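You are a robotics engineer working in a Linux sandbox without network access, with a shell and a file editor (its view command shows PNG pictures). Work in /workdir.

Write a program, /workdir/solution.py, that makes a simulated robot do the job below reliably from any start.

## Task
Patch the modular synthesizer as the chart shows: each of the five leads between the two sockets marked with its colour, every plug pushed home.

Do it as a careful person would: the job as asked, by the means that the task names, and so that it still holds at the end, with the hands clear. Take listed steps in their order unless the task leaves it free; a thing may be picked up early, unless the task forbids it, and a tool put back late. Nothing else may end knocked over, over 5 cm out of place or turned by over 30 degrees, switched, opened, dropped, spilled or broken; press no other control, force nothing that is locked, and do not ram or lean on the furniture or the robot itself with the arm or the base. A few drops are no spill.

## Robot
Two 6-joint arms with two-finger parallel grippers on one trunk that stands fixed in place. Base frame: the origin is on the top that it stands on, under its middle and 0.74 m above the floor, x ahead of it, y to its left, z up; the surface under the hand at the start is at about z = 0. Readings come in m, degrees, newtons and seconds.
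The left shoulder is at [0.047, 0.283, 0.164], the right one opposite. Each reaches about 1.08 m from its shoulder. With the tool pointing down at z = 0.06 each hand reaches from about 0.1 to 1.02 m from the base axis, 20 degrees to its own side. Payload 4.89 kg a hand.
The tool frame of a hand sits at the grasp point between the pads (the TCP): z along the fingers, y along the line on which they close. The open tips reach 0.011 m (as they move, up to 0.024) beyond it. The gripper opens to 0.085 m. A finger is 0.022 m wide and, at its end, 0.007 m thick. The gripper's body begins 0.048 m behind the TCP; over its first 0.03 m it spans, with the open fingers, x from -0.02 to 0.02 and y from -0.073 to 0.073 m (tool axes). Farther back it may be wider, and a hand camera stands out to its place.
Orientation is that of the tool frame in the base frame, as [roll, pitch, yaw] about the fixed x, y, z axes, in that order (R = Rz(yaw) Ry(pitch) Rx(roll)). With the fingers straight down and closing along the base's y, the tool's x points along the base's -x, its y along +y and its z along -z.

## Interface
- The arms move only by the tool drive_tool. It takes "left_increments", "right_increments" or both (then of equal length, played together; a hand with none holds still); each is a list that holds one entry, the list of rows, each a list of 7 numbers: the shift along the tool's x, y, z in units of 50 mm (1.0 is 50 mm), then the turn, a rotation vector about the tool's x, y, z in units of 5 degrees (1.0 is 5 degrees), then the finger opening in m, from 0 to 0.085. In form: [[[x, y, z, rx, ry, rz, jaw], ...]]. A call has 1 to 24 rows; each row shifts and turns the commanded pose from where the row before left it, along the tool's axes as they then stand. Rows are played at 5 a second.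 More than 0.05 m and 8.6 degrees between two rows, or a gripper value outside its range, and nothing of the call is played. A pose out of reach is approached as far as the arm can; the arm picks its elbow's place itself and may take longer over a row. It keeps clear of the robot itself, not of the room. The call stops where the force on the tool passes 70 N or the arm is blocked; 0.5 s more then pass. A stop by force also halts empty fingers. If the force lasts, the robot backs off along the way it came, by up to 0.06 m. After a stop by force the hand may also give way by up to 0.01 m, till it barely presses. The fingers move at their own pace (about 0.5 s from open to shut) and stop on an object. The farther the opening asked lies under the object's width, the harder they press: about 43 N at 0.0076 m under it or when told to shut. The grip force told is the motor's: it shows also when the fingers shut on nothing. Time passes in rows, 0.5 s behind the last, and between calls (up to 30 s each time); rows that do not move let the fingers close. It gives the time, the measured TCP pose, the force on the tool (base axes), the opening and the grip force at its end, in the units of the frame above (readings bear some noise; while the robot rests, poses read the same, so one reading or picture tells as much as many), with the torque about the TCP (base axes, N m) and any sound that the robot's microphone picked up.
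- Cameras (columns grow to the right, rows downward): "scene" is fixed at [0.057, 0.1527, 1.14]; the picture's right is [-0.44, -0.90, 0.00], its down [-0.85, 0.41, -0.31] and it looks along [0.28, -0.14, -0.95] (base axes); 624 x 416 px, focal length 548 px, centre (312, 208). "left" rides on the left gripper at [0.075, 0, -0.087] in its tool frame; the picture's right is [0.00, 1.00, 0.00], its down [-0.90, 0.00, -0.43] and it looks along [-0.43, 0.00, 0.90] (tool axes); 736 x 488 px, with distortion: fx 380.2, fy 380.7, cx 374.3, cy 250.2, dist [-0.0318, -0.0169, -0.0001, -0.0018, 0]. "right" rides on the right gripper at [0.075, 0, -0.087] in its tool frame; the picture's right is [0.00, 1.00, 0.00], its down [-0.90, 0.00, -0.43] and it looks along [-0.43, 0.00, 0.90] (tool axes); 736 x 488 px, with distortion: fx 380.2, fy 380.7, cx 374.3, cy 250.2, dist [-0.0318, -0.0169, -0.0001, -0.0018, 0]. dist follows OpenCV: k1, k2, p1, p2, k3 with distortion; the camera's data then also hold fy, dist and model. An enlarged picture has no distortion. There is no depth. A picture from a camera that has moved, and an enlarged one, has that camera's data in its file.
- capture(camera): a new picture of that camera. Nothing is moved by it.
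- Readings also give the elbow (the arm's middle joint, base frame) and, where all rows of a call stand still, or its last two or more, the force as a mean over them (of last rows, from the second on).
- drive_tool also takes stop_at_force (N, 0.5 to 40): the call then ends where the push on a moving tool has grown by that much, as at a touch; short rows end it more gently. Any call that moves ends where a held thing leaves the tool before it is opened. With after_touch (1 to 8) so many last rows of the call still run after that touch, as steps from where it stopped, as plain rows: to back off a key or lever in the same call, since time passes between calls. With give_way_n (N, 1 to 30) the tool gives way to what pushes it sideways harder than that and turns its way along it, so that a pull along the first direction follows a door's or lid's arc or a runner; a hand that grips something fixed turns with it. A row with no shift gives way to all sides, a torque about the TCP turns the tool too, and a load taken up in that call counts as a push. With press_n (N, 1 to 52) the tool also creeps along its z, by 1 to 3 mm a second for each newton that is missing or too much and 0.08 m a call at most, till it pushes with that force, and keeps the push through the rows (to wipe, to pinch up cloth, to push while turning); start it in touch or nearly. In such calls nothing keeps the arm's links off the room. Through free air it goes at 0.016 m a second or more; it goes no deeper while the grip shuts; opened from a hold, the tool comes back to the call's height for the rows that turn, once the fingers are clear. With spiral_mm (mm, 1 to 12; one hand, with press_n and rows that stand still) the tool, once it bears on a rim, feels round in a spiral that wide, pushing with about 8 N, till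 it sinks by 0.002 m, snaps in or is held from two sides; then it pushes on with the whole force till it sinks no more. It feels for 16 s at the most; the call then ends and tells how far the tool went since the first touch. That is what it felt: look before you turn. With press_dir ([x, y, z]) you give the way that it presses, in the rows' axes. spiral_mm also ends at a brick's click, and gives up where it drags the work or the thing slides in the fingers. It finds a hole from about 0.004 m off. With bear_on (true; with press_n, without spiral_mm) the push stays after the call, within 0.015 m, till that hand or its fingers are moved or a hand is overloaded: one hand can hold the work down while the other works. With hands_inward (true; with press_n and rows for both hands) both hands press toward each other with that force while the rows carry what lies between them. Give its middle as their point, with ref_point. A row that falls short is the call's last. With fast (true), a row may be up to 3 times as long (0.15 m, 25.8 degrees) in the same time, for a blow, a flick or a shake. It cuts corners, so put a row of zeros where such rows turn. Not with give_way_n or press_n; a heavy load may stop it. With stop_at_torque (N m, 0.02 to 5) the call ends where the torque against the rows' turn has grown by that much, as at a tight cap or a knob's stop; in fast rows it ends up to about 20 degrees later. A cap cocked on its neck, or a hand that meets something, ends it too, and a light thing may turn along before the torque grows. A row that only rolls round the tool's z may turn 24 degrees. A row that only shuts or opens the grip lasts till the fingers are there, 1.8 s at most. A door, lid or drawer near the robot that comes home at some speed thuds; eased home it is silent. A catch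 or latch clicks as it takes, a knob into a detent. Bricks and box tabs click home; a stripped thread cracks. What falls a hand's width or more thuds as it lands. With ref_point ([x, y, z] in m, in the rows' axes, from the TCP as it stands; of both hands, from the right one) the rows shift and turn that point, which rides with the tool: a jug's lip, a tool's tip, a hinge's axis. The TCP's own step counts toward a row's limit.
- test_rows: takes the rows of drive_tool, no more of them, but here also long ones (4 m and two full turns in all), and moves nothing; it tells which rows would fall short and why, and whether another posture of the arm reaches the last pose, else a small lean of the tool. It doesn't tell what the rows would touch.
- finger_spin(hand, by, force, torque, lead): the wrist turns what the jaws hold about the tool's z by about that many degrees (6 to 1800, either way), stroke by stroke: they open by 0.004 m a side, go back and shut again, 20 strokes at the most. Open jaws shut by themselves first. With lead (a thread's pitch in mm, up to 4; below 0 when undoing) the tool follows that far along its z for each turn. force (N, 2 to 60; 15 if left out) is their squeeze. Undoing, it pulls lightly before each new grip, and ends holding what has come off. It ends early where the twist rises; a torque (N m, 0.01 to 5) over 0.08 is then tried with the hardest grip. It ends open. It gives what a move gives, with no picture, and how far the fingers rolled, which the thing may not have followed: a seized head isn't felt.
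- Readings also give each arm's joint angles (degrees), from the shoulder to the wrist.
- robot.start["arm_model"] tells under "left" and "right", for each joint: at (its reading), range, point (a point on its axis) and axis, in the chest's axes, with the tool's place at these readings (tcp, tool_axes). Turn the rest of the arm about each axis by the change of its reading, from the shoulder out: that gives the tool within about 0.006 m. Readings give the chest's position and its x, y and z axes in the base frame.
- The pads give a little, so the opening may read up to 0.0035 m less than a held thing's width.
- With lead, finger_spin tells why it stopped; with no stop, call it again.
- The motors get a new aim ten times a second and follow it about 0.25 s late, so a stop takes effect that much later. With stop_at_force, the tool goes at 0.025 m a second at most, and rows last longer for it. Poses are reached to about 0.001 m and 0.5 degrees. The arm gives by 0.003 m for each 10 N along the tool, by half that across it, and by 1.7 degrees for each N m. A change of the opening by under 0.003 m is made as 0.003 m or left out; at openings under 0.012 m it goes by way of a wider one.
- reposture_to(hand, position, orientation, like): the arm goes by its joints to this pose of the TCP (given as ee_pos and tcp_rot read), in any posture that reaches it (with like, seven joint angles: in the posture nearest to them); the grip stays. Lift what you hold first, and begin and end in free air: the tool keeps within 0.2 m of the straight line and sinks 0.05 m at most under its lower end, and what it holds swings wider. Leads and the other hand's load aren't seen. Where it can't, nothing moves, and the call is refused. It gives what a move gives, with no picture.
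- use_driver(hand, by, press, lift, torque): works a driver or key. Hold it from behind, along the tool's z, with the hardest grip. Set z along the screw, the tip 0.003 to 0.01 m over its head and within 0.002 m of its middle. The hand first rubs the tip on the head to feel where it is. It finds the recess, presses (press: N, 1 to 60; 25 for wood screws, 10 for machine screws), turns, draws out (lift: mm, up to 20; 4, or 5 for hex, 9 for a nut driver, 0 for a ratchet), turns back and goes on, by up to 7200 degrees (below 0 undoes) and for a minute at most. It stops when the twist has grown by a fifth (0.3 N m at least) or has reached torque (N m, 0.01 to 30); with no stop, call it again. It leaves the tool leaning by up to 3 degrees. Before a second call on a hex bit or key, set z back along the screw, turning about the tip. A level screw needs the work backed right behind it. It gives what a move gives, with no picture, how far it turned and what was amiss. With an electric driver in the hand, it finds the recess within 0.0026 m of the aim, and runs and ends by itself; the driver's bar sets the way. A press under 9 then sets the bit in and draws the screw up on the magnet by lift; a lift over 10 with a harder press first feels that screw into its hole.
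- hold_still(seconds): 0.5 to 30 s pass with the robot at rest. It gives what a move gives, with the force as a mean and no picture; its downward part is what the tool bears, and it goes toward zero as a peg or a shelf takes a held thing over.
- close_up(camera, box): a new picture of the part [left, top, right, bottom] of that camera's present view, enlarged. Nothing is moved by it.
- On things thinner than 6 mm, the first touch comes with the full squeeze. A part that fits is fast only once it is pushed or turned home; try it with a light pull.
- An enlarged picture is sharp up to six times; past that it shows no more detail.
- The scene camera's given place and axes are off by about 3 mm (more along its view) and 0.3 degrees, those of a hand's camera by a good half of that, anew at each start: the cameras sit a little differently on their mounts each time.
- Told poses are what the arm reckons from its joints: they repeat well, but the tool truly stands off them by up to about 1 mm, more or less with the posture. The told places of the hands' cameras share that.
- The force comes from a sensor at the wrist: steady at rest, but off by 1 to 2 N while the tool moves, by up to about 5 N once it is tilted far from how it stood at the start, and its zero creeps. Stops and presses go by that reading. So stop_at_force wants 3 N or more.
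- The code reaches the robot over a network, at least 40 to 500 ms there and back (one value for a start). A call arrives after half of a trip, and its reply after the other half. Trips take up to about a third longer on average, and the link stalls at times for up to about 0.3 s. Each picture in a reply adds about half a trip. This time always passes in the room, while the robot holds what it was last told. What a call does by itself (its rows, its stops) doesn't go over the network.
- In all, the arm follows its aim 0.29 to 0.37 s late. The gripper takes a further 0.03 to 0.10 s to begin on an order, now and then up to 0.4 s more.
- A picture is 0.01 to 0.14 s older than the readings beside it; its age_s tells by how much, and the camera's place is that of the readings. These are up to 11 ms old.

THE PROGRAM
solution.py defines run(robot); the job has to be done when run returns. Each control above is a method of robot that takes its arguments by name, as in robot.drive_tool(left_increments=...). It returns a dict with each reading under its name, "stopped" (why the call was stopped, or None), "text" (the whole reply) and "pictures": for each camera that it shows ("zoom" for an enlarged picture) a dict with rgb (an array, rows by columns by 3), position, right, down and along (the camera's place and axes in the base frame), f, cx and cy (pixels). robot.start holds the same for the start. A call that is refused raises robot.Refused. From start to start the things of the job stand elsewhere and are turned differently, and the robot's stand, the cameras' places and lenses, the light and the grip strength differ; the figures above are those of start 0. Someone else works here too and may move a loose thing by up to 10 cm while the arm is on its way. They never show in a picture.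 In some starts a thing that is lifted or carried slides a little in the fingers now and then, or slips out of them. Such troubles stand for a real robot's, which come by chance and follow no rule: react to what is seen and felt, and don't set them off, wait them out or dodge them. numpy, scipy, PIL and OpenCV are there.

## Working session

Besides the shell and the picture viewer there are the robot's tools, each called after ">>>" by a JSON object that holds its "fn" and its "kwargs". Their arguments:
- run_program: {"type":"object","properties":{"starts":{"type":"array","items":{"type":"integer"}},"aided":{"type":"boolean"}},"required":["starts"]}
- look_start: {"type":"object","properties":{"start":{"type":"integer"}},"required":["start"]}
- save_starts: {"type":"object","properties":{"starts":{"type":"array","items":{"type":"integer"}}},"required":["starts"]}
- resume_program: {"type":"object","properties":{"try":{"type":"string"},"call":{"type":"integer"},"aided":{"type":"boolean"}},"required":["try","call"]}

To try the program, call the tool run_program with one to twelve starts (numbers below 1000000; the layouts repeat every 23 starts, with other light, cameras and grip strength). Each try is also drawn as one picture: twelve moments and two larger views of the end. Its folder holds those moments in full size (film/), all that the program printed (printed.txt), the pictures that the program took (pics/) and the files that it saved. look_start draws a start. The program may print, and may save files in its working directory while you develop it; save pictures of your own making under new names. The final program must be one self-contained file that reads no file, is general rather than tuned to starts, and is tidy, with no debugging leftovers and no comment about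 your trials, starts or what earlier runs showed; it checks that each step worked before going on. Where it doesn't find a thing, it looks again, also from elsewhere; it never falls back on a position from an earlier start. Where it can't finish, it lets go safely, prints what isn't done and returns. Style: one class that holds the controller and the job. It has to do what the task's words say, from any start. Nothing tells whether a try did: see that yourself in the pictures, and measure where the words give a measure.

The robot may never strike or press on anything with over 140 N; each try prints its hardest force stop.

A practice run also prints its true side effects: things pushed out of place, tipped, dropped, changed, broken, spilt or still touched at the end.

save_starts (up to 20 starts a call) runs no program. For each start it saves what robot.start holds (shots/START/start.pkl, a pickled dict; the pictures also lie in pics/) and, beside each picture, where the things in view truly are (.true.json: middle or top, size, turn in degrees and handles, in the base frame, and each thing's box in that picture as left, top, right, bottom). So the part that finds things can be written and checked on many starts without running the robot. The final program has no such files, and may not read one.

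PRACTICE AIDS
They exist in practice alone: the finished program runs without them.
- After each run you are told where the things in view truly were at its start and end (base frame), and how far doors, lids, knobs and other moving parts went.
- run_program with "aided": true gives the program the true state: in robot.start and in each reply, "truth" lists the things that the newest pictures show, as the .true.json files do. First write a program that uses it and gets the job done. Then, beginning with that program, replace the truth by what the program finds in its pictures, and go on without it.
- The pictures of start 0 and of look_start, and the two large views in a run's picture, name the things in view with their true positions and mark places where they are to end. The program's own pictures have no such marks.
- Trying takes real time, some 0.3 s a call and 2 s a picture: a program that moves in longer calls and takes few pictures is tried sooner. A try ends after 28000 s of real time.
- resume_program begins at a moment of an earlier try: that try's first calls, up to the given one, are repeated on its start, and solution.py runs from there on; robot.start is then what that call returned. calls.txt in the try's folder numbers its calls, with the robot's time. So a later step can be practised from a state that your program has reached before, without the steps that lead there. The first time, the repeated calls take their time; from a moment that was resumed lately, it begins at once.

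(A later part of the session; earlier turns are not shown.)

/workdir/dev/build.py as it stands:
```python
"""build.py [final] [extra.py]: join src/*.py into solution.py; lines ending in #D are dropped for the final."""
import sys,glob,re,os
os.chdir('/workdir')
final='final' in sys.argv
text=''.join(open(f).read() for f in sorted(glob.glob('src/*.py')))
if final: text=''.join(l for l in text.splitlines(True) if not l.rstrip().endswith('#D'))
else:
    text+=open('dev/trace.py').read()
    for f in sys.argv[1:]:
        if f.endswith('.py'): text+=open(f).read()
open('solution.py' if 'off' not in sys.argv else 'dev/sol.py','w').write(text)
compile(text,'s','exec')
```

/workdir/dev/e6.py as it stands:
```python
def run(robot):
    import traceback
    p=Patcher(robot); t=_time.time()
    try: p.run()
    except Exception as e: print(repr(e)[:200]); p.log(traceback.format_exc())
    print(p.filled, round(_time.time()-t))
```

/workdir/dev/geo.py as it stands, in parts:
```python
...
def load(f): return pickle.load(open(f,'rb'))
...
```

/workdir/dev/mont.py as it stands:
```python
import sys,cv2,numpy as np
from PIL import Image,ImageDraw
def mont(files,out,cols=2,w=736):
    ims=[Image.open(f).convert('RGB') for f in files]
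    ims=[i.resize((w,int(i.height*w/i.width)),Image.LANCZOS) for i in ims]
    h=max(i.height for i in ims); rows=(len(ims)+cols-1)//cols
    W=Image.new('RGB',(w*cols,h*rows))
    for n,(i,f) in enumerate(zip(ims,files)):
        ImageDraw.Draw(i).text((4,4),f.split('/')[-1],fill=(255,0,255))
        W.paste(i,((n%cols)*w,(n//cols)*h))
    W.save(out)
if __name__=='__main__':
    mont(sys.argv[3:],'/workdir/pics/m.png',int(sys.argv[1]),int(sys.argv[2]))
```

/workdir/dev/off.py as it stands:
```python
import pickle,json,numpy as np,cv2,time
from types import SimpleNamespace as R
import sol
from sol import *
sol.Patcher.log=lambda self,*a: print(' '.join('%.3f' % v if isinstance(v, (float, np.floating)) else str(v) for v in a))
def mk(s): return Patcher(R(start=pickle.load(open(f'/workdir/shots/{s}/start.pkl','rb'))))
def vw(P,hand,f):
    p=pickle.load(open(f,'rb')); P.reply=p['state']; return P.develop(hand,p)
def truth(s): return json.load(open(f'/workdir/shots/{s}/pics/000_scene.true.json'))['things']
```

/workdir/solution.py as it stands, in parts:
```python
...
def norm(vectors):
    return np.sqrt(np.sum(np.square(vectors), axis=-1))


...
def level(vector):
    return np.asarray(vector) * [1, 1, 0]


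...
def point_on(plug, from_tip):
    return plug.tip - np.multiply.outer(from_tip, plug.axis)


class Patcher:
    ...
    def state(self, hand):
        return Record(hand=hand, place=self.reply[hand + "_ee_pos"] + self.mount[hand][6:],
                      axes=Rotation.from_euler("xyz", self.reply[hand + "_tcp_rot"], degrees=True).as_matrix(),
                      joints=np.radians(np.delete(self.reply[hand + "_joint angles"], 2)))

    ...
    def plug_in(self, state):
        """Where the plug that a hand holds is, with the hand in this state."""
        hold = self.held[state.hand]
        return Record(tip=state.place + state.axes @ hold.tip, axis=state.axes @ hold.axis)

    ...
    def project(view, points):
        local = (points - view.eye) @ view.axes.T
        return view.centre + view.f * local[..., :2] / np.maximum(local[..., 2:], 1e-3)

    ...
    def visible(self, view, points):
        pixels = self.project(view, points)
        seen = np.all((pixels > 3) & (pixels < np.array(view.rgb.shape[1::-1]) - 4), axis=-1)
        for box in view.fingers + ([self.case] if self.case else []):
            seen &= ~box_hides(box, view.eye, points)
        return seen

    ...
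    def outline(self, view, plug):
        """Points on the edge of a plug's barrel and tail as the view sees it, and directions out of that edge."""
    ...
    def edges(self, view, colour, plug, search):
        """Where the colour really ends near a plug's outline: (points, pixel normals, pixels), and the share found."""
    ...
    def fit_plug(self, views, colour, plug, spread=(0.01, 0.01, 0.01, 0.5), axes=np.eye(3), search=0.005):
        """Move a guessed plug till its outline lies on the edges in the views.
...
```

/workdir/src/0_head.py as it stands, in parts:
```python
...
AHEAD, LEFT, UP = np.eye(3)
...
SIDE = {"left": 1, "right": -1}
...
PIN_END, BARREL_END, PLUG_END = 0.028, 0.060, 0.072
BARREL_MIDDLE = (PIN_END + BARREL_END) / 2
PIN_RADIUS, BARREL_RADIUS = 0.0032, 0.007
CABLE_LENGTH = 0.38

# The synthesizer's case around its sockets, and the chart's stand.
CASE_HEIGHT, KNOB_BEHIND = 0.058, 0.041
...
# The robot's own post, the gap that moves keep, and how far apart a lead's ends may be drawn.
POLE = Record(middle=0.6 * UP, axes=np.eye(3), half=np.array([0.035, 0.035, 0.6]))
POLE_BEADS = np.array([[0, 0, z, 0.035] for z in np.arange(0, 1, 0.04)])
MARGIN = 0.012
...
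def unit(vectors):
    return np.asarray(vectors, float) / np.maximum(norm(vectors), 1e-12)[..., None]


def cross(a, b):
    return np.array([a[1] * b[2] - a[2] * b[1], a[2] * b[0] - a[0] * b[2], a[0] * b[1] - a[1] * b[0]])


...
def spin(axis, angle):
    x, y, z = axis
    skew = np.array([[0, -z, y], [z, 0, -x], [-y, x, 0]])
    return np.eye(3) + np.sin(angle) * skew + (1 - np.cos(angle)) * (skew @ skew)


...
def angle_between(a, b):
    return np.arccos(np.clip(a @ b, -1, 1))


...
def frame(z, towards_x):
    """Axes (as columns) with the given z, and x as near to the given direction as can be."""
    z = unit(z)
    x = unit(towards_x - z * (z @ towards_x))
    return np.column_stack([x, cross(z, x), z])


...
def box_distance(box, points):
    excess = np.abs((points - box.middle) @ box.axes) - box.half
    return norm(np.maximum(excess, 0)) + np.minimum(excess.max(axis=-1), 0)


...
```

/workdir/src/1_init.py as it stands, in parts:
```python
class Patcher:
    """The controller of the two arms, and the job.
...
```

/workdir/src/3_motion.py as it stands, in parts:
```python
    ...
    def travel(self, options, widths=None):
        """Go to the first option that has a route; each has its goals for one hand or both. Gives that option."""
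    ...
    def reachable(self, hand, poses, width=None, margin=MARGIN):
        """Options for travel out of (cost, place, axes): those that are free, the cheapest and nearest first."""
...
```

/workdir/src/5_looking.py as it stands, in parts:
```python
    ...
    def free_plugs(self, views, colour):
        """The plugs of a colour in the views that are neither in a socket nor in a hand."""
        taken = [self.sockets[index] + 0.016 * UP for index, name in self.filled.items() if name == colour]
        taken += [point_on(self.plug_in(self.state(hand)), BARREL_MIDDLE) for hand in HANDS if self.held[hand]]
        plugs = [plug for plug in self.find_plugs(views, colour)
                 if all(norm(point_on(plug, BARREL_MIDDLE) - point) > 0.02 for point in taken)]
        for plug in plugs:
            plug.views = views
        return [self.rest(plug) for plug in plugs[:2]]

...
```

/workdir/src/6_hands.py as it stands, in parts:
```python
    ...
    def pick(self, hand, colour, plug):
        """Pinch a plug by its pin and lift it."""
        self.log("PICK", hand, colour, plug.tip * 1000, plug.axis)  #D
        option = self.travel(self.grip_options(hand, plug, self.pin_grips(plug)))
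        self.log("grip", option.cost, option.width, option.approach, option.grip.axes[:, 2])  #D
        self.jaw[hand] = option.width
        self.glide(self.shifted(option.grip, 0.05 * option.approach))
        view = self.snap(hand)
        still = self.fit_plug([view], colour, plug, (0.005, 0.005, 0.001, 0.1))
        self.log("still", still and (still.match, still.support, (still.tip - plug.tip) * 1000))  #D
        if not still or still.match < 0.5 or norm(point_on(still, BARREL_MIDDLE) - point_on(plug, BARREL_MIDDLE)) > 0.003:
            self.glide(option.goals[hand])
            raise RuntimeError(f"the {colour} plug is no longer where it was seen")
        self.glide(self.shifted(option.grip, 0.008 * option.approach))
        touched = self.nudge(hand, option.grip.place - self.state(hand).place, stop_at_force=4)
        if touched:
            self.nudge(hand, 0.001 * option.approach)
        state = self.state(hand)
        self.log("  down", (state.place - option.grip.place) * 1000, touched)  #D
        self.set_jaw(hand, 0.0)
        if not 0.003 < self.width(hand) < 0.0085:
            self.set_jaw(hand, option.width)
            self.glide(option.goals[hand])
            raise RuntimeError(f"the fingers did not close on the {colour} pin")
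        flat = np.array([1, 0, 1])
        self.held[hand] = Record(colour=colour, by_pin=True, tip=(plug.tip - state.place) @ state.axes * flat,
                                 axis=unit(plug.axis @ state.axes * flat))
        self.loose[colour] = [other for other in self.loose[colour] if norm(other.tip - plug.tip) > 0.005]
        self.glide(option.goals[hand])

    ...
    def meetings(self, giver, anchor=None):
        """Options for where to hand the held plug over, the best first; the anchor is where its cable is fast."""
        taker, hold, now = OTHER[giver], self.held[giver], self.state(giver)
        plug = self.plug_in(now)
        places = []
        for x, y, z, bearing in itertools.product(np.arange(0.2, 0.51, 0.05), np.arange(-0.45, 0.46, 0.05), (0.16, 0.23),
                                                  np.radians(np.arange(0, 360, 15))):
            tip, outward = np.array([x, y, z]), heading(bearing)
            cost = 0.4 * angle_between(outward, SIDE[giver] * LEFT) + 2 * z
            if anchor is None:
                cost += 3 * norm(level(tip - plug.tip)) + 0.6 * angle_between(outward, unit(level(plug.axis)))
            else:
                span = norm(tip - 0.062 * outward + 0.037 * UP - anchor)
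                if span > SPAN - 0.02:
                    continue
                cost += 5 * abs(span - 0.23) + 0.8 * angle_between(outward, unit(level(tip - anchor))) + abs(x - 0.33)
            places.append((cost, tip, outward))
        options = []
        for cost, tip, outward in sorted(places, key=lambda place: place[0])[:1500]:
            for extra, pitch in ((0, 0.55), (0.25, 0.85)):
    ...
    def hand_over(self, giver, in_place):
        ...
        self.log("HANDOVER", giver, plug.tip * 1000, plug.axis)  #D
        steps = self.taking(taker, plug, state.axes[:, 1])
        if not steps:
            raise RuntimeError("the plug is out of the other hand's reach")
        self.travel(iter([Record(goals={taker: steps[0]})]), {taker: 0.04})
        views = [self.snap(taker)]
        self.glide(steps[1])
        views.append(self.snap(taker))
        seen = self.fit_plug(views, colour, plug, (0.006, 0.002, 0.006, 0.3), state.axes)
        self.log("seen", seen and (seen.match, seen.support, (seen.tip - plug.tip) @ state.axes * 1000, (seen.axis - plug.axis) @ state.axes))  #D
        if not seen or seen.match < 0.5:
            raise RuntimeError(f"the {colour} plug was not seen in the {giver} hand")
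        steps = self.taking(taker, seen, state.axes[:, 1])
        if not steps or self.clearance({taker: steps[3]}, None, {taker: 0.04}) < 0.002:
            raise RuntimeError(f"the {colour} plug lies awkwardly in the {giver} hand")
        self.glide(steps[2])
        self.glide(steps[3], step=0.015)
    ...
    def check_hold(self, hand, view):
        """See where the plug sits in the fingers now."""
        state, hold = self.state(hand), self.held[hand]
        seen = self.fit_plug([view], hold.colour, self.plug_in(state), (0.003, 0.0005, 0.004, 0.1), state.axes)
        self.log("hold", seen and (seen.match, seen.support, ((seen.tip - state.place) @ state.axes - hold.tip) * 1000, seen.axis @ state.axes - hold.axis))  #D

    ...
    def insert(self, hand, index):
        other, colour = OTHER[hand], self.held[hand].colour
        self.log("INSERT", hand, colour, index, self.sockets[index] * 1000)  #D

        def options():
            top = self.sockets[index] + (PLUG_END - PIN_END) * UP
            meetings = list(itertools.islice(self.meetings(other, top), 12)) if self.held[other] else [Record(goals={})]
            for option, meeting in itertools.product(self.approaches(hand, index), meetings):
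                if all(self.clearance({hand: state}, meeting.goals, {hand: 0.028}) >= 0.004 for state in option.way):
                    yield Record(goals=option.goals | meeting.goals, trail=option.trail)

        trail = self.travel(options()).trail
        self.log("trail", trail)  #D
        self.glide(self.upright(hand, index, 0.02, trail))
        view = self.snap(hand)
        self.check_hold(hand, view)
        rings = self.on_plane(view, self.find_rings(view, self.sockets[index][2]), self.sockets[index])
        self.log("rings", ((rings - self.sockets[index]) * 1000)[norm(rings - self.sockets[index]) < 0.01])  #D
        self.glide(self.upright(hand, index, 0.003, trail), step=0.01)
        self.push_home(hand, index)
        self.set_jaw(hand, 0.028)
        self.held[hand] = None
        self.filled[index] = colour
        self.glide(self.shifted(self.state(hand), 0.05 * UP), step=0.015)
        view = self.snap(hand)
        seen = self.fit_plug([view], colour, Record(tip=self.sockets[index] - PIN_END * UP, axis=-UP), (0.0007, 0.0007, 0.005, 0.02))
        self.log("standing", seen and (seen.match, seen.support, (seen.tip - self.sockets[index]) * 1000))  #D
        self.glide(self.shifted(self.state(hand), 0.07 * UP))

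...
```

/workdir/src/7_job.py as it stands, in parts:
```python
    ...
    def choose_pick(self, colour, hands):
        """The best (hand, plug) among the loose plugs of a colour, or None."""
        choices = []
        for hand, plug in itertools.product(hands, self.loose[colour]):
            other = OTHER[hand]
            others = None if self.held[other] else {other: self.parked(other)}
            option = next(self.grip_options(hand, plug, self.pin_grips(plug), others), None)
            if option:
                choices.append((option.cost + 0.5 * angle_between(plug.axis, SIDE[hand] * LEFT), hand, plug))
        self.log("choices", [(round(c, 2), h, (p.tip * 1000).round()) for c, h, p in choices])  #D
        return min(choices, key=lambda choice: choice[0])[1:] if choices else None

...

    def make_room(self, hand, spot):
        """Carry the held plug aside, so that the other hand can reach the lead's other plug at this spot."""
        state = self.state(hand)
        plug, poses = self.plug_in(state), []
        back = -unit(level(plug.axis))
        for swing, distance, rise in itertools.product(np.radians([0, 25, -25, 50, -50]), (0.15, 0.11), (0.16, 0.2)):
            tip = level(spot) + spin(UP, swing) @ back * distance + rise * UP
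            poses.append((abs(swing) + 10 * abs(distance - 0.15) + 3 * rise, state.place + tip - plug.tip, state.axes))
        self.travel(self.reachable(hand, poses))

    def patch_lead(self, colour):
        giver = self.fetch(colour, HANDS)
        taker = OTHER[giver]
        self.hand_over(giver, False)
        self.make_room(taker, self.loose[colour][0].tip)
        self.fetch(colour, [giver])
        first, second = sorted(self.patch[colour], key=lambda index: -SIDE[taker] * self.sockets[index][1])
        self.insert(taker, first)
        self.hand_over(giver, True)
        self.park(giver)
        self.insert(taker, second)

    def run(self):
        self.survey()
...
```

```bash
cd /workdir; cat > dev/lg.sh <<'E'
#!/bin/bash
# lg.sh RUN FROM_T TO_T : compact log
awk -v a=${2:-0} -v b=${3:-99999} '($1+0>=a && $1+0<=b) || $1+0==0' /workdir/runs/$1/log.txt | grep -v -E "${4:-^$}" | sed -E 's/ +/ /g; s/array//g; s/\[ /[/g; s/ \]/]/g' | cut -c1-${5:-200}
E
chmod +x dev/lg.sh; dev/lg.sh 009_start0 80 999 'cand (yel|blue|gre|pur)'; python3 dev/mont.py 4 480 runs/009_start0/v0{15,17,18,19,20,21,22}*.jpg runs/009_start0/film/*11*.png runs/009_start11/v0{17,20,21,22}*.jpg
```

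```text
 [-163.05 -163.04 -163.11 -89.22 -89.23 -15.42 -15.44 -15.47 58.35 58.28 58.27 132.01 131.92]
 [59.6 59.6 59.6 59.6 59.6 59.6 59.6 59.6 59.6 59.6 59.6 59.6 59.6]]
 80.8 at left [359.58 540.34 360.28] err [-0.42 0.34 0.28] 0.424 F [-0.1 -0.6 -0.1] w 0.085 j [-47. -27. 109. 82. 90. 43.]
 80.8 loose {'red': [([178., 107., 7.]), ([225., 101., 7.])], 'yellow': [([261., 206., 7.]), ([308., 196., 7.])], 'green': [([473., 260., 7.]), ([519., 240., 7.])], 'blue': [([107., -188., 7.]), ([152
 80.8 choices [(np.float64(1.49), 'left', ([178., 107., 7.])), (np.float64(2.47), 'left', ([225., 101., 7.])), (np.float64(0.08), 'right', ([178., 107., 7.])), (np.float64(1.08), 'right', ([225., 101.
 88.7 at right [219.42 168.56 193.42] err [0.8 -0.9 -3.58] 0.424 F [0. -0.1 0.3] w 0.085 j [62. 18. 92. 109. 90. -58.]
 88.7 snap v015_r
 90.4 at right [164.22 137.96 196.12] err [11.42 6.5 -0.88] 0.245 F [0.5 0.4 -0.3] w 0.085 j [66. 12. 100. 111. 90. -54.]
 90.4 snap v016_r
 90.4 cand red [233.83 147.72 1.85] [-0.13 -0.98 -0.16] 1.400 0.600 0.704 [23, 18]
 90.4 cand red [186.21 153.31 3.6] [-0.15 -0.98 -0.15] 1.400 0.600 0.852 [23, 22]
 90.4 choices [(np.float64(0.08), 'right', ([179., 110., 7.]))]
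 90.4 PICK right red [179.48 109.83 7.] [-0.15 -0.99 -0.]
 93.6 at right [181.32 122.06 125.42] err [-0.07 -0.12 -0.08] 0.242 F [-0.2 0.1 0.1] w 0.085 j [63. 15. 107. 122. 90. -18.]
 93.6 grip 0.000 0.030 [0. 0. 1.] [0. 0. -1.]
 95.2 at right [181.82 122.16 75.52] err [0.43 -0.02 0.02] 0.220 F [-0.1 -0.1 -0.1] w 0.030 j [63. 19. 111. 130. 90. -18.]
 95.2 snap v017_r
 95.2 still (np.float64(1.0), [26], ([1.93, -0.7 , 4.1]))
 97.0 at right [181.72 121.86 33.52] err [0.33 -0.32 0.02] 0.277 F [-0.5 -0.3 0.2] w 0.030 j [63. 23. 113. 136. 90. -18.]
 98.4 down [-0.47 -0.12 0.62] None
 99.5 jaw right 0.000 0.006 41.100 [-0.3 -0.1 1.]
 101.5 at right [181.12 122.66 124.82] err [-0.27 0.48 -0.68] 0.573 F [-0.4 -0.1 -0.4] w 0.006 j [64. 15. 107. 122. 90. -18.]
 104.4 at right [200.12 100.56 182.22] err [-0.01 0.08 -0.51] 0.326 F [-0.6 -2.3 -3.1] w 0.006 j [56. 0. 130. 160. 80. -17.]
 104.4 meeting 0.565
 104.4 HANDOVER right [199.94 100.17 159.48] [-0.22 -0.82 -0.53]
 107.6 at left [195.08 217.44 345.88] err [-0.01 -0.22 0.45] 0.427 F [0.5 -0.1 -1.1] w 0.041 j [-33. -49. 119. 34. 63. 33.]
 109.4 at left [195.98 218.04 265.28] err [0.89 0.38 -0.15] 0.186 F [0.9 -0.4 -1.2] w 0.041 j [-34. -53. 131. 43. 63. 32.]
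 109.4 snap v018_l
 111.4 at left [263.18 199.44 265.78] err [0.41 -0.34 0.55] 0.050 F [0.2 -0.2 -1.3] w 0.041 j [-18. -39. 130. 64. 55. 48.]
 111.4 snap v019_l
 111.4 seen (np.float64(1.0), [22, 21], ([3.57, -0.83, 4.19]), ([-0. , -0. , 0.08]))
 113.3 at left [222.68 184.64 242.28] err [-0.15 -0.09 0.05] 0.412 F [1.3 -0.7 -0.8] w 0.041 j [-14. -47. 135. 68. 57. 55.]
 115.2 at left [213.18 148.34 195.58] err [-0.18 -0.1 0.19] 0.161 F [1. -0.3 -0.9] w 0.041 j [-3. -45. 143. 85. 54. 68.]
 116.4 jaw left 0.000 0.014 43.400 [0.5 0.1 -0.4]
 117.5 jaw right 0.030 0.030 0.100 [-0.4 -2.6 -2.7]
 119.5 at right [189.92 59.26 250.12] err [0.4 -0.37 -0.02] 0.141 F [-0.4 -2.2 -2.3] w 0.030 j [53. -13. 129. 146. 78. -19.]
 119.5 snap v020_l
 119.5 hold (np.float64(0.3684210526315789), [6], ([-2.05, 0.15, 2.68]), ([0.02, 0.02, -0.]))
 121.9 at left [279.38 298.64 200.88] err [0.35 0.36 -0.66] 0.000 F [0.8 -0.9 -1.5] w 0.014 j [-37. -36. 136. 68. 67. 32.]
 121.9 choices []
 124.3 at right [270.42 141.56 197.02] err [-0.84 0.44 0.02] 0.374 F [0.1 0. 0.6] w 0.085 j [56. 16. 94. 110. 90. -24.]
 124.3 snap v021_r
 126.2 at right [196.42 154.76 197.62] err [0. 0.45 0.62] 0.283 F [-0.1 0.1 -0.2] w 0.085 j [64. 15. 95. 110. 90. -17.]
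 126.2 snap v022_r
 126.2 cand red [252.5 204.75 5.73] [-0.35 -0.94 -0.07] 1.338 0.538 0.923 [23, 26]
 126.2 choices []
 126.2 Traceback (most recent call last):
 File "solution.py", line 1254, in run
 try: p.run()
 ~~~~~^^
 File "solution.py", line 1218, in run
 self.patch_lead(colour)
 ~~~~~~~~~~~~~~~^^^^^^^^
 File "solution.py", line 1208, in patch_lead
 self.fetch(colour, [giver])
 ~~~~~~~~~~^^^^^^^^^^^^^^^^^
 File "solution.py", line 1189, in fetch
 raise RuntimeError(f"no {colour} plug can be gripped")
RuntimeError: no red plug can be gripped
```

View /workdir/pics/m.png

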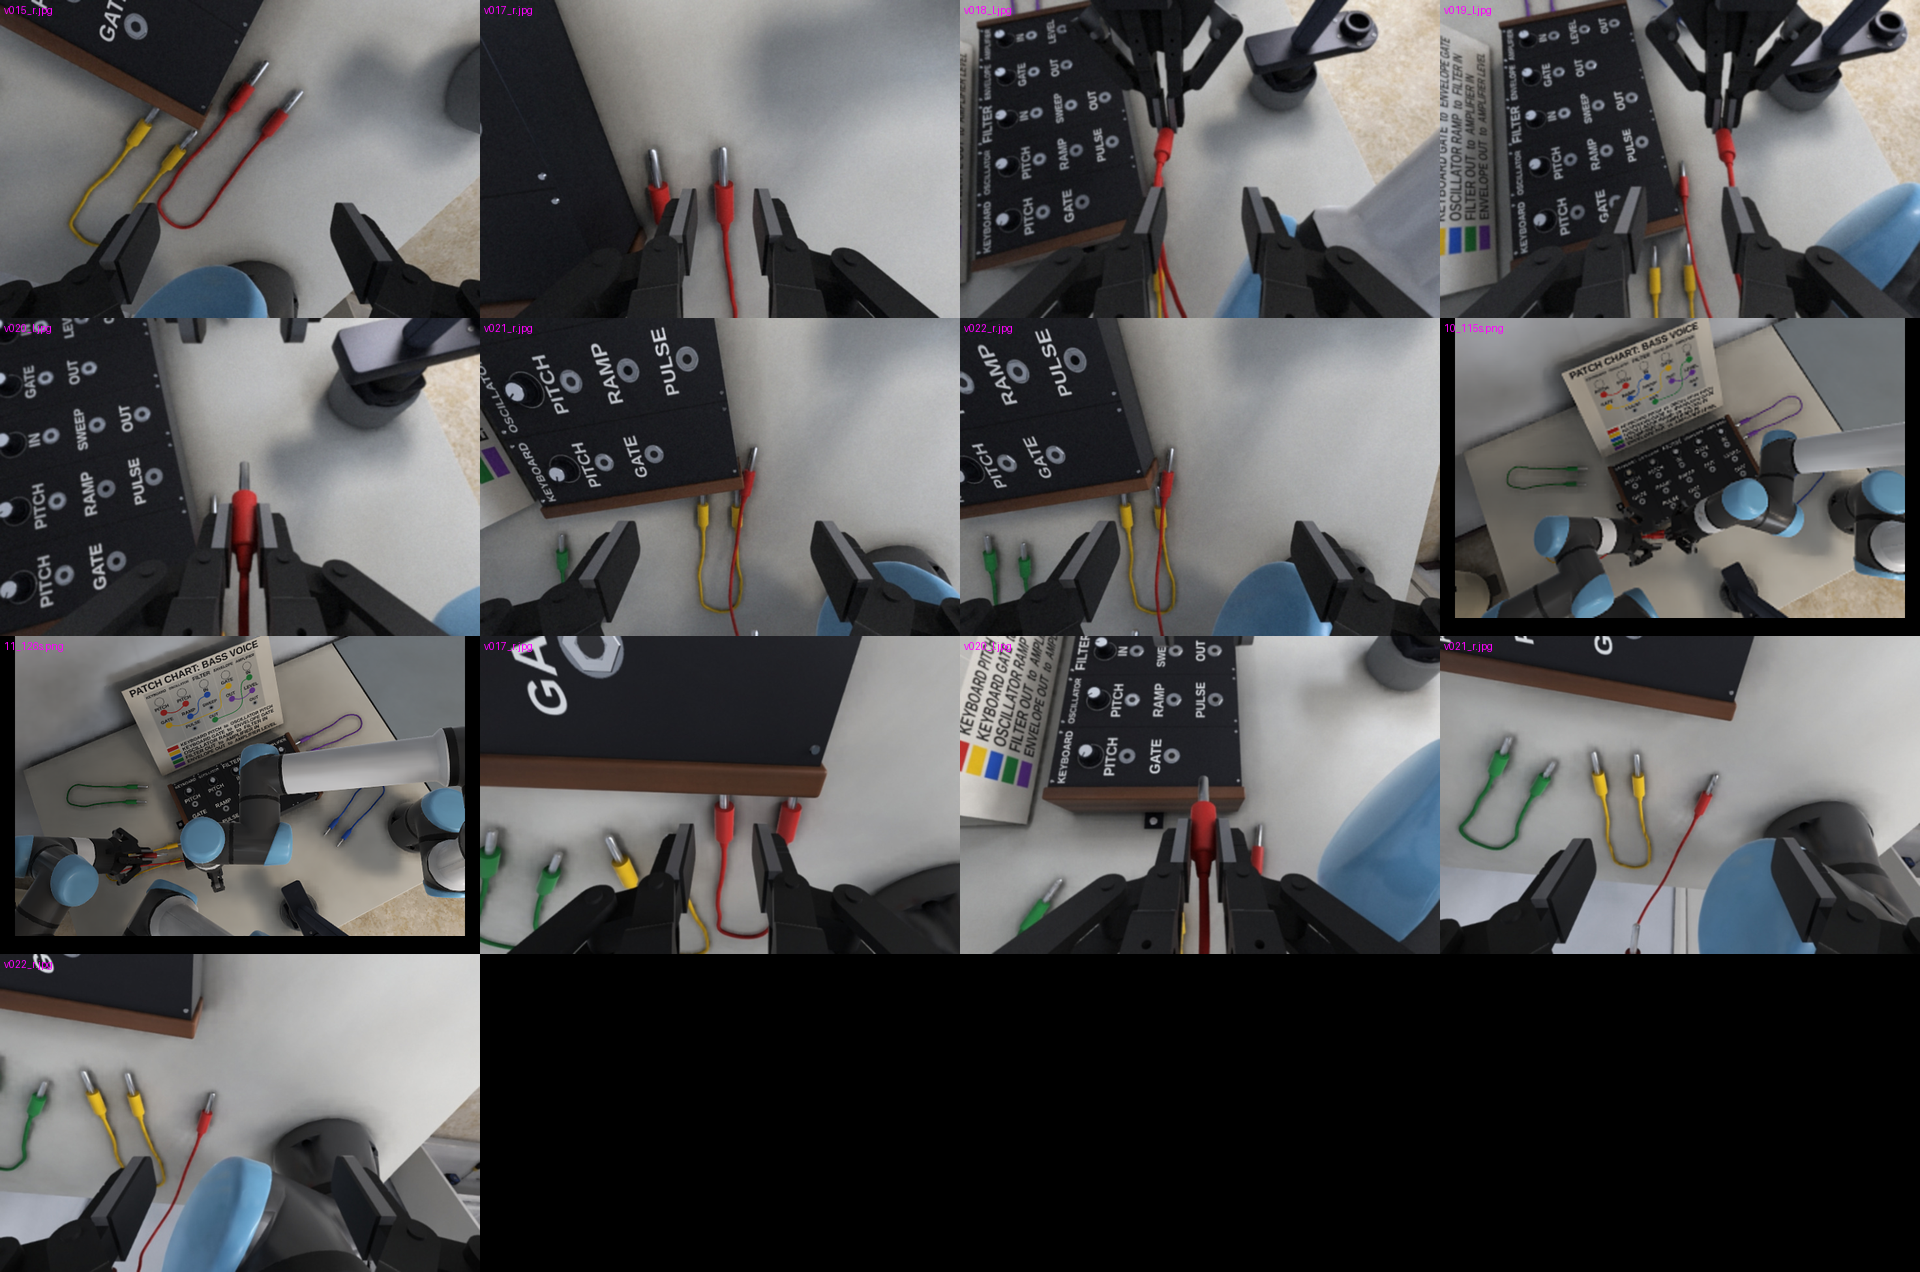

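```bash
cd /workdir/dev; wc -l ../solution.py; cat >> off.py <<'E'
import glob,re
def ld(run,n,P=None):
    f=glob.glob(f'/workdir/runs/{run}/v{n:03d}_*.pkl')[0]
    v,keep=pickle.load(open(f,'rb')); v.rgb=cv2.imread(f[:-4]+'.jpg')[...,::-1].astype(np.float32); v.tints={}
    if P is None:
        s=int(re.search(r'start(\d+)',run).group(1)); P=mk(s%23 if s%23<12 else 0); P.offline=True
    vars(P).update(keep)
    return P,v
def draw(P,v,colour,plug,search=.002,z=4,half=70):
    c=P.project(v,point_on(plug,.04)); o=np.round(c-half)
    M=np.array([[z,0,-o[0]*z+(z-1)/2],[0,z,-o[1]*z+(z-1)/2]],float)
    im=cv2.warpAffine(np.clip(v.rgb[...,::-1],0,255).astype(np.uint8),M,(2*half*z,2*half*z),flags=cv2.INTER_CUBIC)
    T=lambda p:tuple(int(round(x)) for x in M@[*p,1])
    pts,out=P.outline(v,plug); seen=P.visible(v,pts)&P.visible(v,pts+.001*out)
    for p,s in zip(P.project(v,pts),seen): cv2.circle(im,T(p),2,(255,255,255) if s else (255,0,0),-1)
    for p in P.edges(v,colour,plug,search)[2]: cv2.circle(im,T(p),4,(0,255,0),1)
    cv2.drawMarker(im,T(P.project(v,plug.tip)),(255,255,0),cv2.MARKER_CROSS,10)
    return im
def show(ims,cols=4):
    ims=list(ims)+[np.zeros_like(ims[0])]*(-len(ims)%cols)
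    cv2.imwrite('/workdir/pics/a.png',np.vstack([np.hstack(ims[i:i+cols]) for i in range(0,len(ims),cols)]))
E
python3 build.py off; cat > t3.py <<'E'
from off import *
ims=[]
for run in ('009_start0','009_start11'):
    P,v=ld(run,20); pl=P.plug_in(P.state('left')); ims.append(draw(P,v,'red',pl,z=3,half=80))
    P,a=ld(run,18); P,b=ld(run,19); pl=P.plug_in(P.state('right')); f=P.fit_plug([a,b],'red',pl,(0.006, 0.002, 0.006, 0.3),P.state('right').axes)
    ims+=[draw(P,x,'red',f,z=6,half=40) for x in(a,b)]
    P,v=ld(run,17); pl=P.loose['red'][0]; pl=min(P.loose['red'],key=lambda p:norm(level(p.tip-P.state('right').place))); ims.append(draw(P,v,'red',pl,z=4,half=60))
show(ims)
E
python3 t3.py
```

```text
1256 ../solution.py
```

View /workdir/pics/a.png

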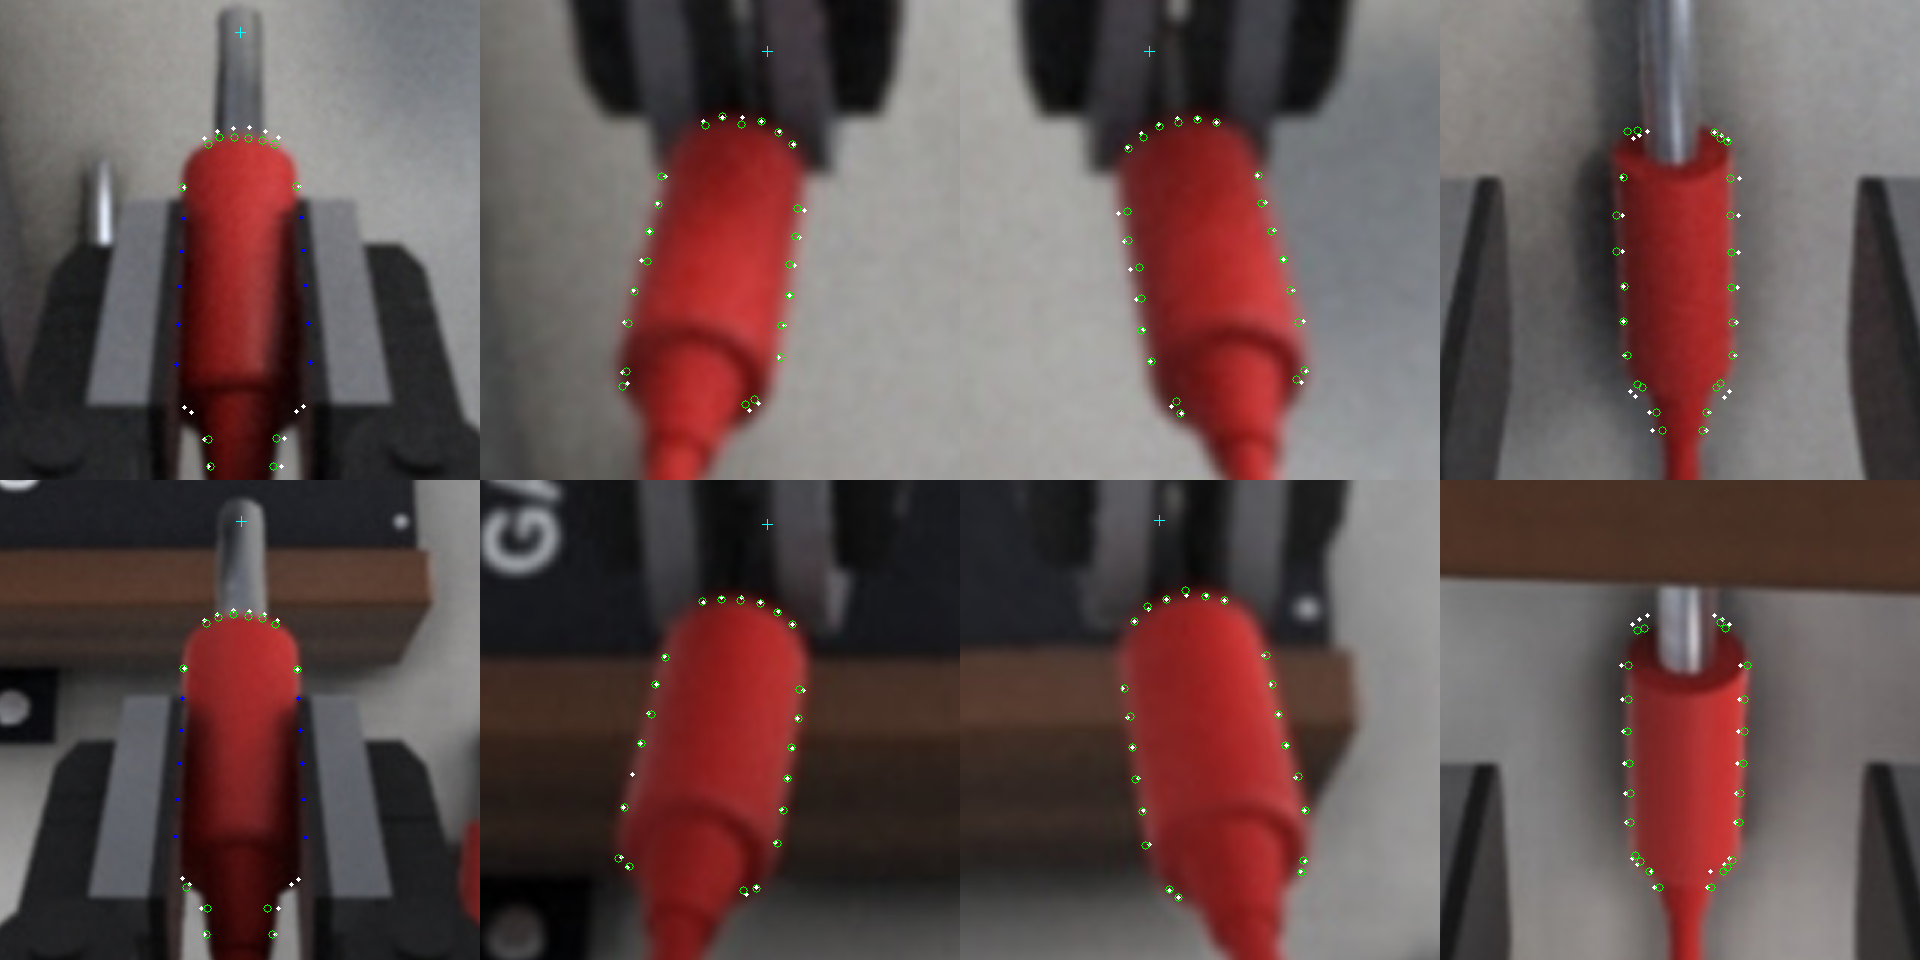

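```bash
cd /workdir/src; cat > ../dev/ed.py <<'E'
import re,glob
def sub(f,a,b):
    f=glob.glob('/workdir/src/%s*'%f)[0]; s=open(f).read(); assert s.count(a)==1,(f,s.count(a),a); open(f,'w').write(s.replace(a,b))
def method(name,text):
    """replace (or with empty text delete) a method wherever it is"""
    for f in sorted(glob.glob('/workdir/src/*.py')):
        s=open(f).read()
        m=re.search(r'(    @staticmethod\n)?    def %s\(.*?\n\n(?=    def |    @|    # ---|\Z)'%name,s,re.S)
        if m:
            open(f,'w').write(s[:m.start()]+(text.strip('\n')+'\n\n' if text else '')+s[m.end():]); return
    raise KeyError(name)
E
PYTHONPATH=../dev python3 - <<'E'
from ed import *
method('fit_plug','''
    def fit_plug(self, views, colour, guess, spread=(0.01, 0.01, 0.01, 0.5, 0.5), sideways=None, search=0.005):
        """Move a guessed plug till its outline lies on the edges in the views; None if there are hardly any.

        The spread tells how far off the guess may be: shifted lengthwise, sideways and across; turned sideways
        and across. Sideways is level unless given.
        """
        pivot = point_on(guess, BARREL_MIDDLE)
        sideways = cross(guess.axis, UP) + 1e-6 * LEFT if sideways is None else sideways
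        axes = frame(guess.axis, sideways)[:, [2, 0, 1]]
        prior = np.array([*spread, 0.5])

        def placed(values):
            axis = unit(guess.axis + axes[:, 1:] @ values[3:5])
            return Record(tip=pivot + axes @ values[:3] + axis * BARREL_MIDDLE, axis=axis)

        values = np.zeros(6)
        for reach in (search, search, search / 2, 0.0015, 0.001):
            plug = placed(values)
            found = [self.edges(view, colour, plug, reach) for view in views]
            if sum(len(edge[0]) for edge in found) < 6:
                return None
            body = frame(plug.axis, sideways)

            def errors(trial):
                moved = placed(trial)
                turn = body @ frame(moved.axis, sideways).T
                return trial[5] - EDGE_INSET + np.concatenate([
                    np.sum((self.project(view, (points - plug.tip) @ turn + moved.tip) - pixels) * normals, axis=1)
                    for view, (points, normals, pixels, _) in zip(views, found)])

            for _ in range(4):
                error = errors(values)
                slope = np.column_stack([(errors(values + step) - error) / 1e-5 for step in 1e-5 * np.eye(6)])
                weight = 2 / (1 + (error / (reach * 800)) ** 2)
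                values = values - np.linalg.solve(slope.T * weight @ slope + np.diag(prior ** -2.0),
                                                  slope.T @ (weight * error) + values / prior ** 2)
        plug = placed(values)
        close = np.split(np.abs(errors(values)) < 1.5, np.cumsum([len(edge[0]) for edge in found])[:-1])
        plug.support = [int(part.sum()) for part in close]
        plug.match = min((part.sum() + 1) / (edge[3] + 1) for part, edge in zip(close, found))
        plug.inset = values[5]  #D
        return plug
''')
sub('0','CABLE_LENGTH = 0.38\n','CABLE_LENGTH = 0.38\nEDGE_INSET = 0.5  # pixels by which shading and rounded rims draw the coloured edge in\n')
sub('0','half=np.array([0.035, 0.035, 0.6])','half=np.array([0.05, 0.05, 0.6])')
sub('0','[[0, 0, z, 0.035] for z','[[0, 0, z, 0.05] for z')
method('rest','''
    def rest(self, plug, colour):
        """The measured plug, laid flat on the table or the panel if that is where it lies."""
        middle = point_on(plug, BARREL_MIDDLE)
        on_case = box_distance(self.case, level(middle) + 0.03 * UP) < 0
        height = BARREL_RADIUS + CASE_HEIGHT * on_case
        eye = np.mean([view.eye for view in plug.views], axis=0)
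        slack = 0.01 * norm(eye - middle)
        if middle[2] < height + slack and abs(plug.axis[2]) < 80 * slack:
            axis = unit(level(plug.axis))
            middle = eye + (middle - eye) * (height - eye[2]) / (middle[2] - eye[2])
            flat = self.fit_plug(plug.views, colour, Record(tip=middle + axis * BARREL_MIDDLE, axis=axis),
                                 (0.005, 0.005, 1e-5, 0.3, 1e-3), search=0.002)
            if flat:
                plug.tip, plug.axis = flat.tip, flat.axis
        return plug
''')
sub('5','self.rest(plug) for','self.rest(plug, colour) for')
sub('6','(0.005, 0.005, 0.001, 0.1)','(0.005, 0.005, 0.0005, 0.1, 0.02)')
sub('6','(0.006, 0.002, 0.006, 0.3), state.axes)','(0.005, 0.002, 0.004, 0.03, 0.15), state.axes[:, 1])')
sub('6','(0.003, 0.0005, 0.004, 0.1), state.axes)','(0.004, 0.0005, 0.002, 0.02, 0.05), state.axes[:, 1])')
sub('6','(0.0007, 0.0007, 0.005, 0.02)','(0.005, 0.0007, 0.0007, 0.02, 0.02)')
sub('6','''                cost += 3 * norm(level(tip - plug.tip)) + 0.6 * angle_between(outward, unit(level(plug.axis)))
''','''                cost += 4 * norm(level(tip - 0.11 * outward - slack)) - 4 * z
''')
sub('6','''        plug = self.plug_in(now)
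        places = []
''','''        slack = point_on((self.loose[hold.colour] or [self.plug_in(now)])[0], PLUG_END)
        places = []
''')
sub('6','np.arange(-0.45, 0.46, 0.05)','np.arange(-0.5, 0.51, 0.05)')
sub('7','option.cost + 0.5 * angle_between(plug.axis, SIDE[hand] * LEFT)','option.cost - 3 * SIDE[hand] * plug.tip[1]')
method('make_room','''
    def make_room(self, hand, spot):
        """Carry the held plug aside, so that the other hand can reach the lead's other plug at this spot."""
        state = self.state(hand)
        plug, poses = self.plug_in(state), []
        for swing, distance, rise in itertools.product(np.radians([0, 20, -20, 40, -40]), (0.15, 0.11), (0.17, 0.2)):
            tip = level(spot) + spin(UP, swing) @ LEFT * SIDE[hand] * distance + rise * UP
            poses.append((abs(swing) + 10 * abs(distance - 0.15) + 3 * rise, state.place + tip - plug.tip, state.axes))
        self.travel(self.reachable(hand, poses))
''')
sub('7','''        self.make_room(taker, self.loose[colour][0].tip)
''','''        self.scene()  #D
        self.make_room(taker, point_on(self.loose[colour][0], PLUG_END))
        self.scene()  #D
        self.loose[colour][0].axis = SIDE[giver] * LEFT
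''')
sub('7','key=lambda index: -SIDE[taker]','key=lambda index: SIDE[taker]')
sub('7','''        self.insert(taker, first)
''','''        self.scene()  #D
        self.insert(taker, first)
        self.scene()  #D
''')
sub('7','''        self.insert(taker, second)
''','''        self.insert(taker, second)
        self.scene()  #D
''')
E
cat >> ../dev/trace.py <<'E'
def _scene(self):
    if not SCENES: return
    p = self.robot.close_up(camera='scene', box=[130, 60, 490, 400])['pictures']['zoom']
    cv2.imwrite('s%04d.jpg' % self.reply['time_s'], p['rgb'][..., ::-1])
Patcher.scene = _scene
SCENES = True
E
cd ..; python3 dev/build.py dev/e6.py
```

```text
(no output)
```

>>> {"fn": "run_program", "kwargs": {"starts": [0,11,8]}}

```text
start 0: the program ran to its end; ended at 124 s after 64 calls; force stops 0; side effects: patch red a is still touched; picture: runs/010_start0/film.png
truly, at the start (base frame, m): red patch lead middle [0.225, 0.267, 0.003]; red patch plug middle [0.186, 0.143, 0.007], turned 26.0 degrees; red patch plug middle [0.233, 0.137, 0.007], turned 161.0 degrees; yellow patch lead middle [0.315, 0.361, 0.003]; yellow patch plug middle [0.268, 0.241, 0.007], turned 8.0 degrees; yellow patch plug middle [0.314, 0.232, 0.007], turned 162.0 degrees; blue patch lead middle [0.194, -0.329, 0.003]; blue patch plug middle [0.123, -0.22, 0.007], turned 12.0 degrees; blue patch plug middle [0.168, -0.201, 0.007], turned -140.0 degrees; green patch lead middle [0.563, 0.398, 0.003]; green patch plug middle [0.487, 0.293, 0.007], turned 104.0 degrees; green patch plug middle [0.531, 0.273, 0.007], turned 121.0 degrees; purple patch lead middle [0.431, -0.383, 0.003]; purple patch plug middle [0.401, -0.257, 0.007], turned -20.0 degrees; purple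 patch plug middle [0.449, -0.254, 0.007], turned -14.0 degrees; patch chart middle [0.625, -0.022, 0.133], turned -90.0 degrees
truly, at the end (base frame, m): red patch lead middle [0.326, 0.144, 0.123]; red patch plug middle [0.266, 0.031, 0.192], turned -163.0 degrees; red patch plug middle [0.2, 0.202, 0.008], turned -89.0 degrees; yellow patch lead middle [0.315, 0.361, 0.003]; yellow patch plug middle [0.268, 0.241, 0.007], turned 11.0 degrees; yellow patch plug middle [0.314, 0.232, 0.007], turned 162.0 degrees; blue patch lead middle [0.194, -0.329, 0.003]; blue patch plug middle [0.123, -0.22, 0.007], turned 12.0 degrees; blue patch plug middle [0.168, -0.201, 0.007], turned -140.0 degrees; green patch lead middle [0.563, 0.398, 0.003]; green patch plug middle [0.487, 0.293, 0.007], turned 104.0 degrees; green patch plug middle [0.531, 0.273, 0.007], turned 121.0 degrees; purple patch lead middle [0.431, -0.383, 0.003]; purple patch plug middle [0.401, -0.257, 0.007], turned -20.0 degrees; purple patch plug middle [0.449, -0.254, 0.007], turned -14.0 degrees; patch chart middle [0.625, -0.022, 0.133], turned -90.0 degrees
RuntimeError('no red plug can be gripped')
{} 88

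start 11: the program ran to its end; ended at 129 s after 66 calls; force stops 0; side effects: patch red b is still touched; picture: runs/010_start11/film.png
truly, at the start (base frame, m): red patch lead middle [0.264, 0.417, 0.003]; red patch plug middle [0.246, 0.288, 0.007], turned 36.0 degrees; yellow patch lead middle [0.342, 0.478, 0.003]; yellow patch plug middle [0.332, 0.349, 0.007], turned 26.0 degrees; yellow patch plug middle [0.379, 0.354, 0.007], turned 179.0 degrees; blue patch lead middle [0.259, -0.393, 0.003]; blue patch plug middle [0.27, -0.263, 0.007], turned -26.0 degrees; blue patch plug middle [0.316, -0.276, 0.007], turned -178.0 degrees; green patch lead middle [0.534, 0.468, 0.003]; green patch plug middle [0.447, 0.371, 0.007], turned 97.0 degrees; green patch plug middle [0.488, 0.346, 0.007], turned 115.0 degrees; purple patch lead middle [0.36, -0.377, 0.003]; purple patch plug middle [0.395, -0.252, 0.007], turned -51.0 degrees; purple patch plug middle [0.438, -0.273, 0.007], turned -44.0 degrees; patch chart middle [0.622, 0.041, 0.133], turned -90.0 degrees
truly, at the end (base frame, m): red patch lead middle [0.295, 0.14, 0.113]; red patch plug middle [0.255, 0.295, 0.02], turned 50.0 degrees; red patch plug middle [0.245, 0.148, 0.188], turned 87.0 degrees; yellow patch lead middle [0.342, 0.478, 0.003]; yellow patch plug middle [0.333, 0.348, 0.007], turned 7.0 degrees; yellow patch plug middle [0.379, 0.354, 0.007], turned 177.0 degrees; blue patch lead middle [0.259, -0.393, 0.003]; blue patch plug middle [0.27, -0.263, 0.007], turned -26.0 degrees; blue patch plug middle [0.316, -0.276, 0.007], turned -178.0 degrees; green patch lead middle [0.534, 0.468, 0.003]; green patch plug middle [0.447, 0.371, 0.007], turned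 97.0 degrees; purple patch lead middle [0.36, -0.377, 0.003]; purple patch plug middle [0.395, -0.252, 0.007], turned -51.0 degrees; purple patch plug middle [0.438, -0.273, 0.007], turned -44.0 degrees; patch chart middle [0.622, 0.041, 0.133], turned -90.0 degrees
RuntimeError('no red plug can be gripped')
{} 96

start 8: the program ran to its end; ended at 124 s after 61 calls; force stops 0; side effects: patch red a is still touched; picture: runs/010_start8/film.png
truly, at the start (base frame, m): red patch lead middle [0.235, 0.349, 0.003]; red patch plug middle [0.233, 0.219, 0.007], turned 43.0 degrees; red patch plug middle [0.281, 0.227, 0.007], turned 178.0 degrees; yellow patch lead middle [0.341, 0.415, 0.003]; yellow patch plug middle [0.333, 0.286, 0.007], turned 26.0 degrees; yellow patch plug middle [0.381, 0.292, 0.007], turned -180.0 degrees; blue patch lead middle [0.305, -0.466, 0.005]; blue patch plug middle [0.272, -0.341, 0.007], turned -176.0 degrees; blue patch plug middle [0.332, -0.335, 0.007], turned -180.0 degrees; green patch lead middle [0.56, 0.379, 0.003]; green patch plug middle [0.486, 0.272, 0.007], turned 105.0 degrees; green patch plug middle [0.53, 0.253, 0.007], turned 122.0 degrees; purple patch lead middle [0.36, -0.406, 0.003]; purple patch plug middle [0.393, -0.286, 0.007], turned 157.0 degrees; purple patch plug middle [0.444, -0.299, 0.007], turned -54.0 degrees; patch chart middle [0.613, -0.028, 0.133], turned -91.0 degrees
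truly, at the end (base frame, m): red patch lead middle [0.348, 0.116, 0.128]; red patch plug middle [0.273, 0.086, 0.19], turned 69.0 degrees; red patch plug middle [0.286, 0.205, 0.008], turned -79.0 degrees; yellow patch lead middle [0.342, 0.414, 0.003]; yellow patch plug middle [0.336, 0.284, 0.007], turned 44.0 degrees; yellow patch plug middle [0.381, 0.292, 0.007], turned -180.0 degrees; blue patch lead middle [0.305, -0.466, 0.005]; green patch lead middle [0.56, 0.379, 0.003]; green patch plug middle [0.486, 0.272, 0.007], turned 105.0 degrees; green patch plug middle [0.53, 0.253, 0.007], turned 122.0 degrees; patch chart middle [0.613, -0.028, 0.133], turned -91.0 degrees
RuntimeError('no free way was found')
{} 91
```

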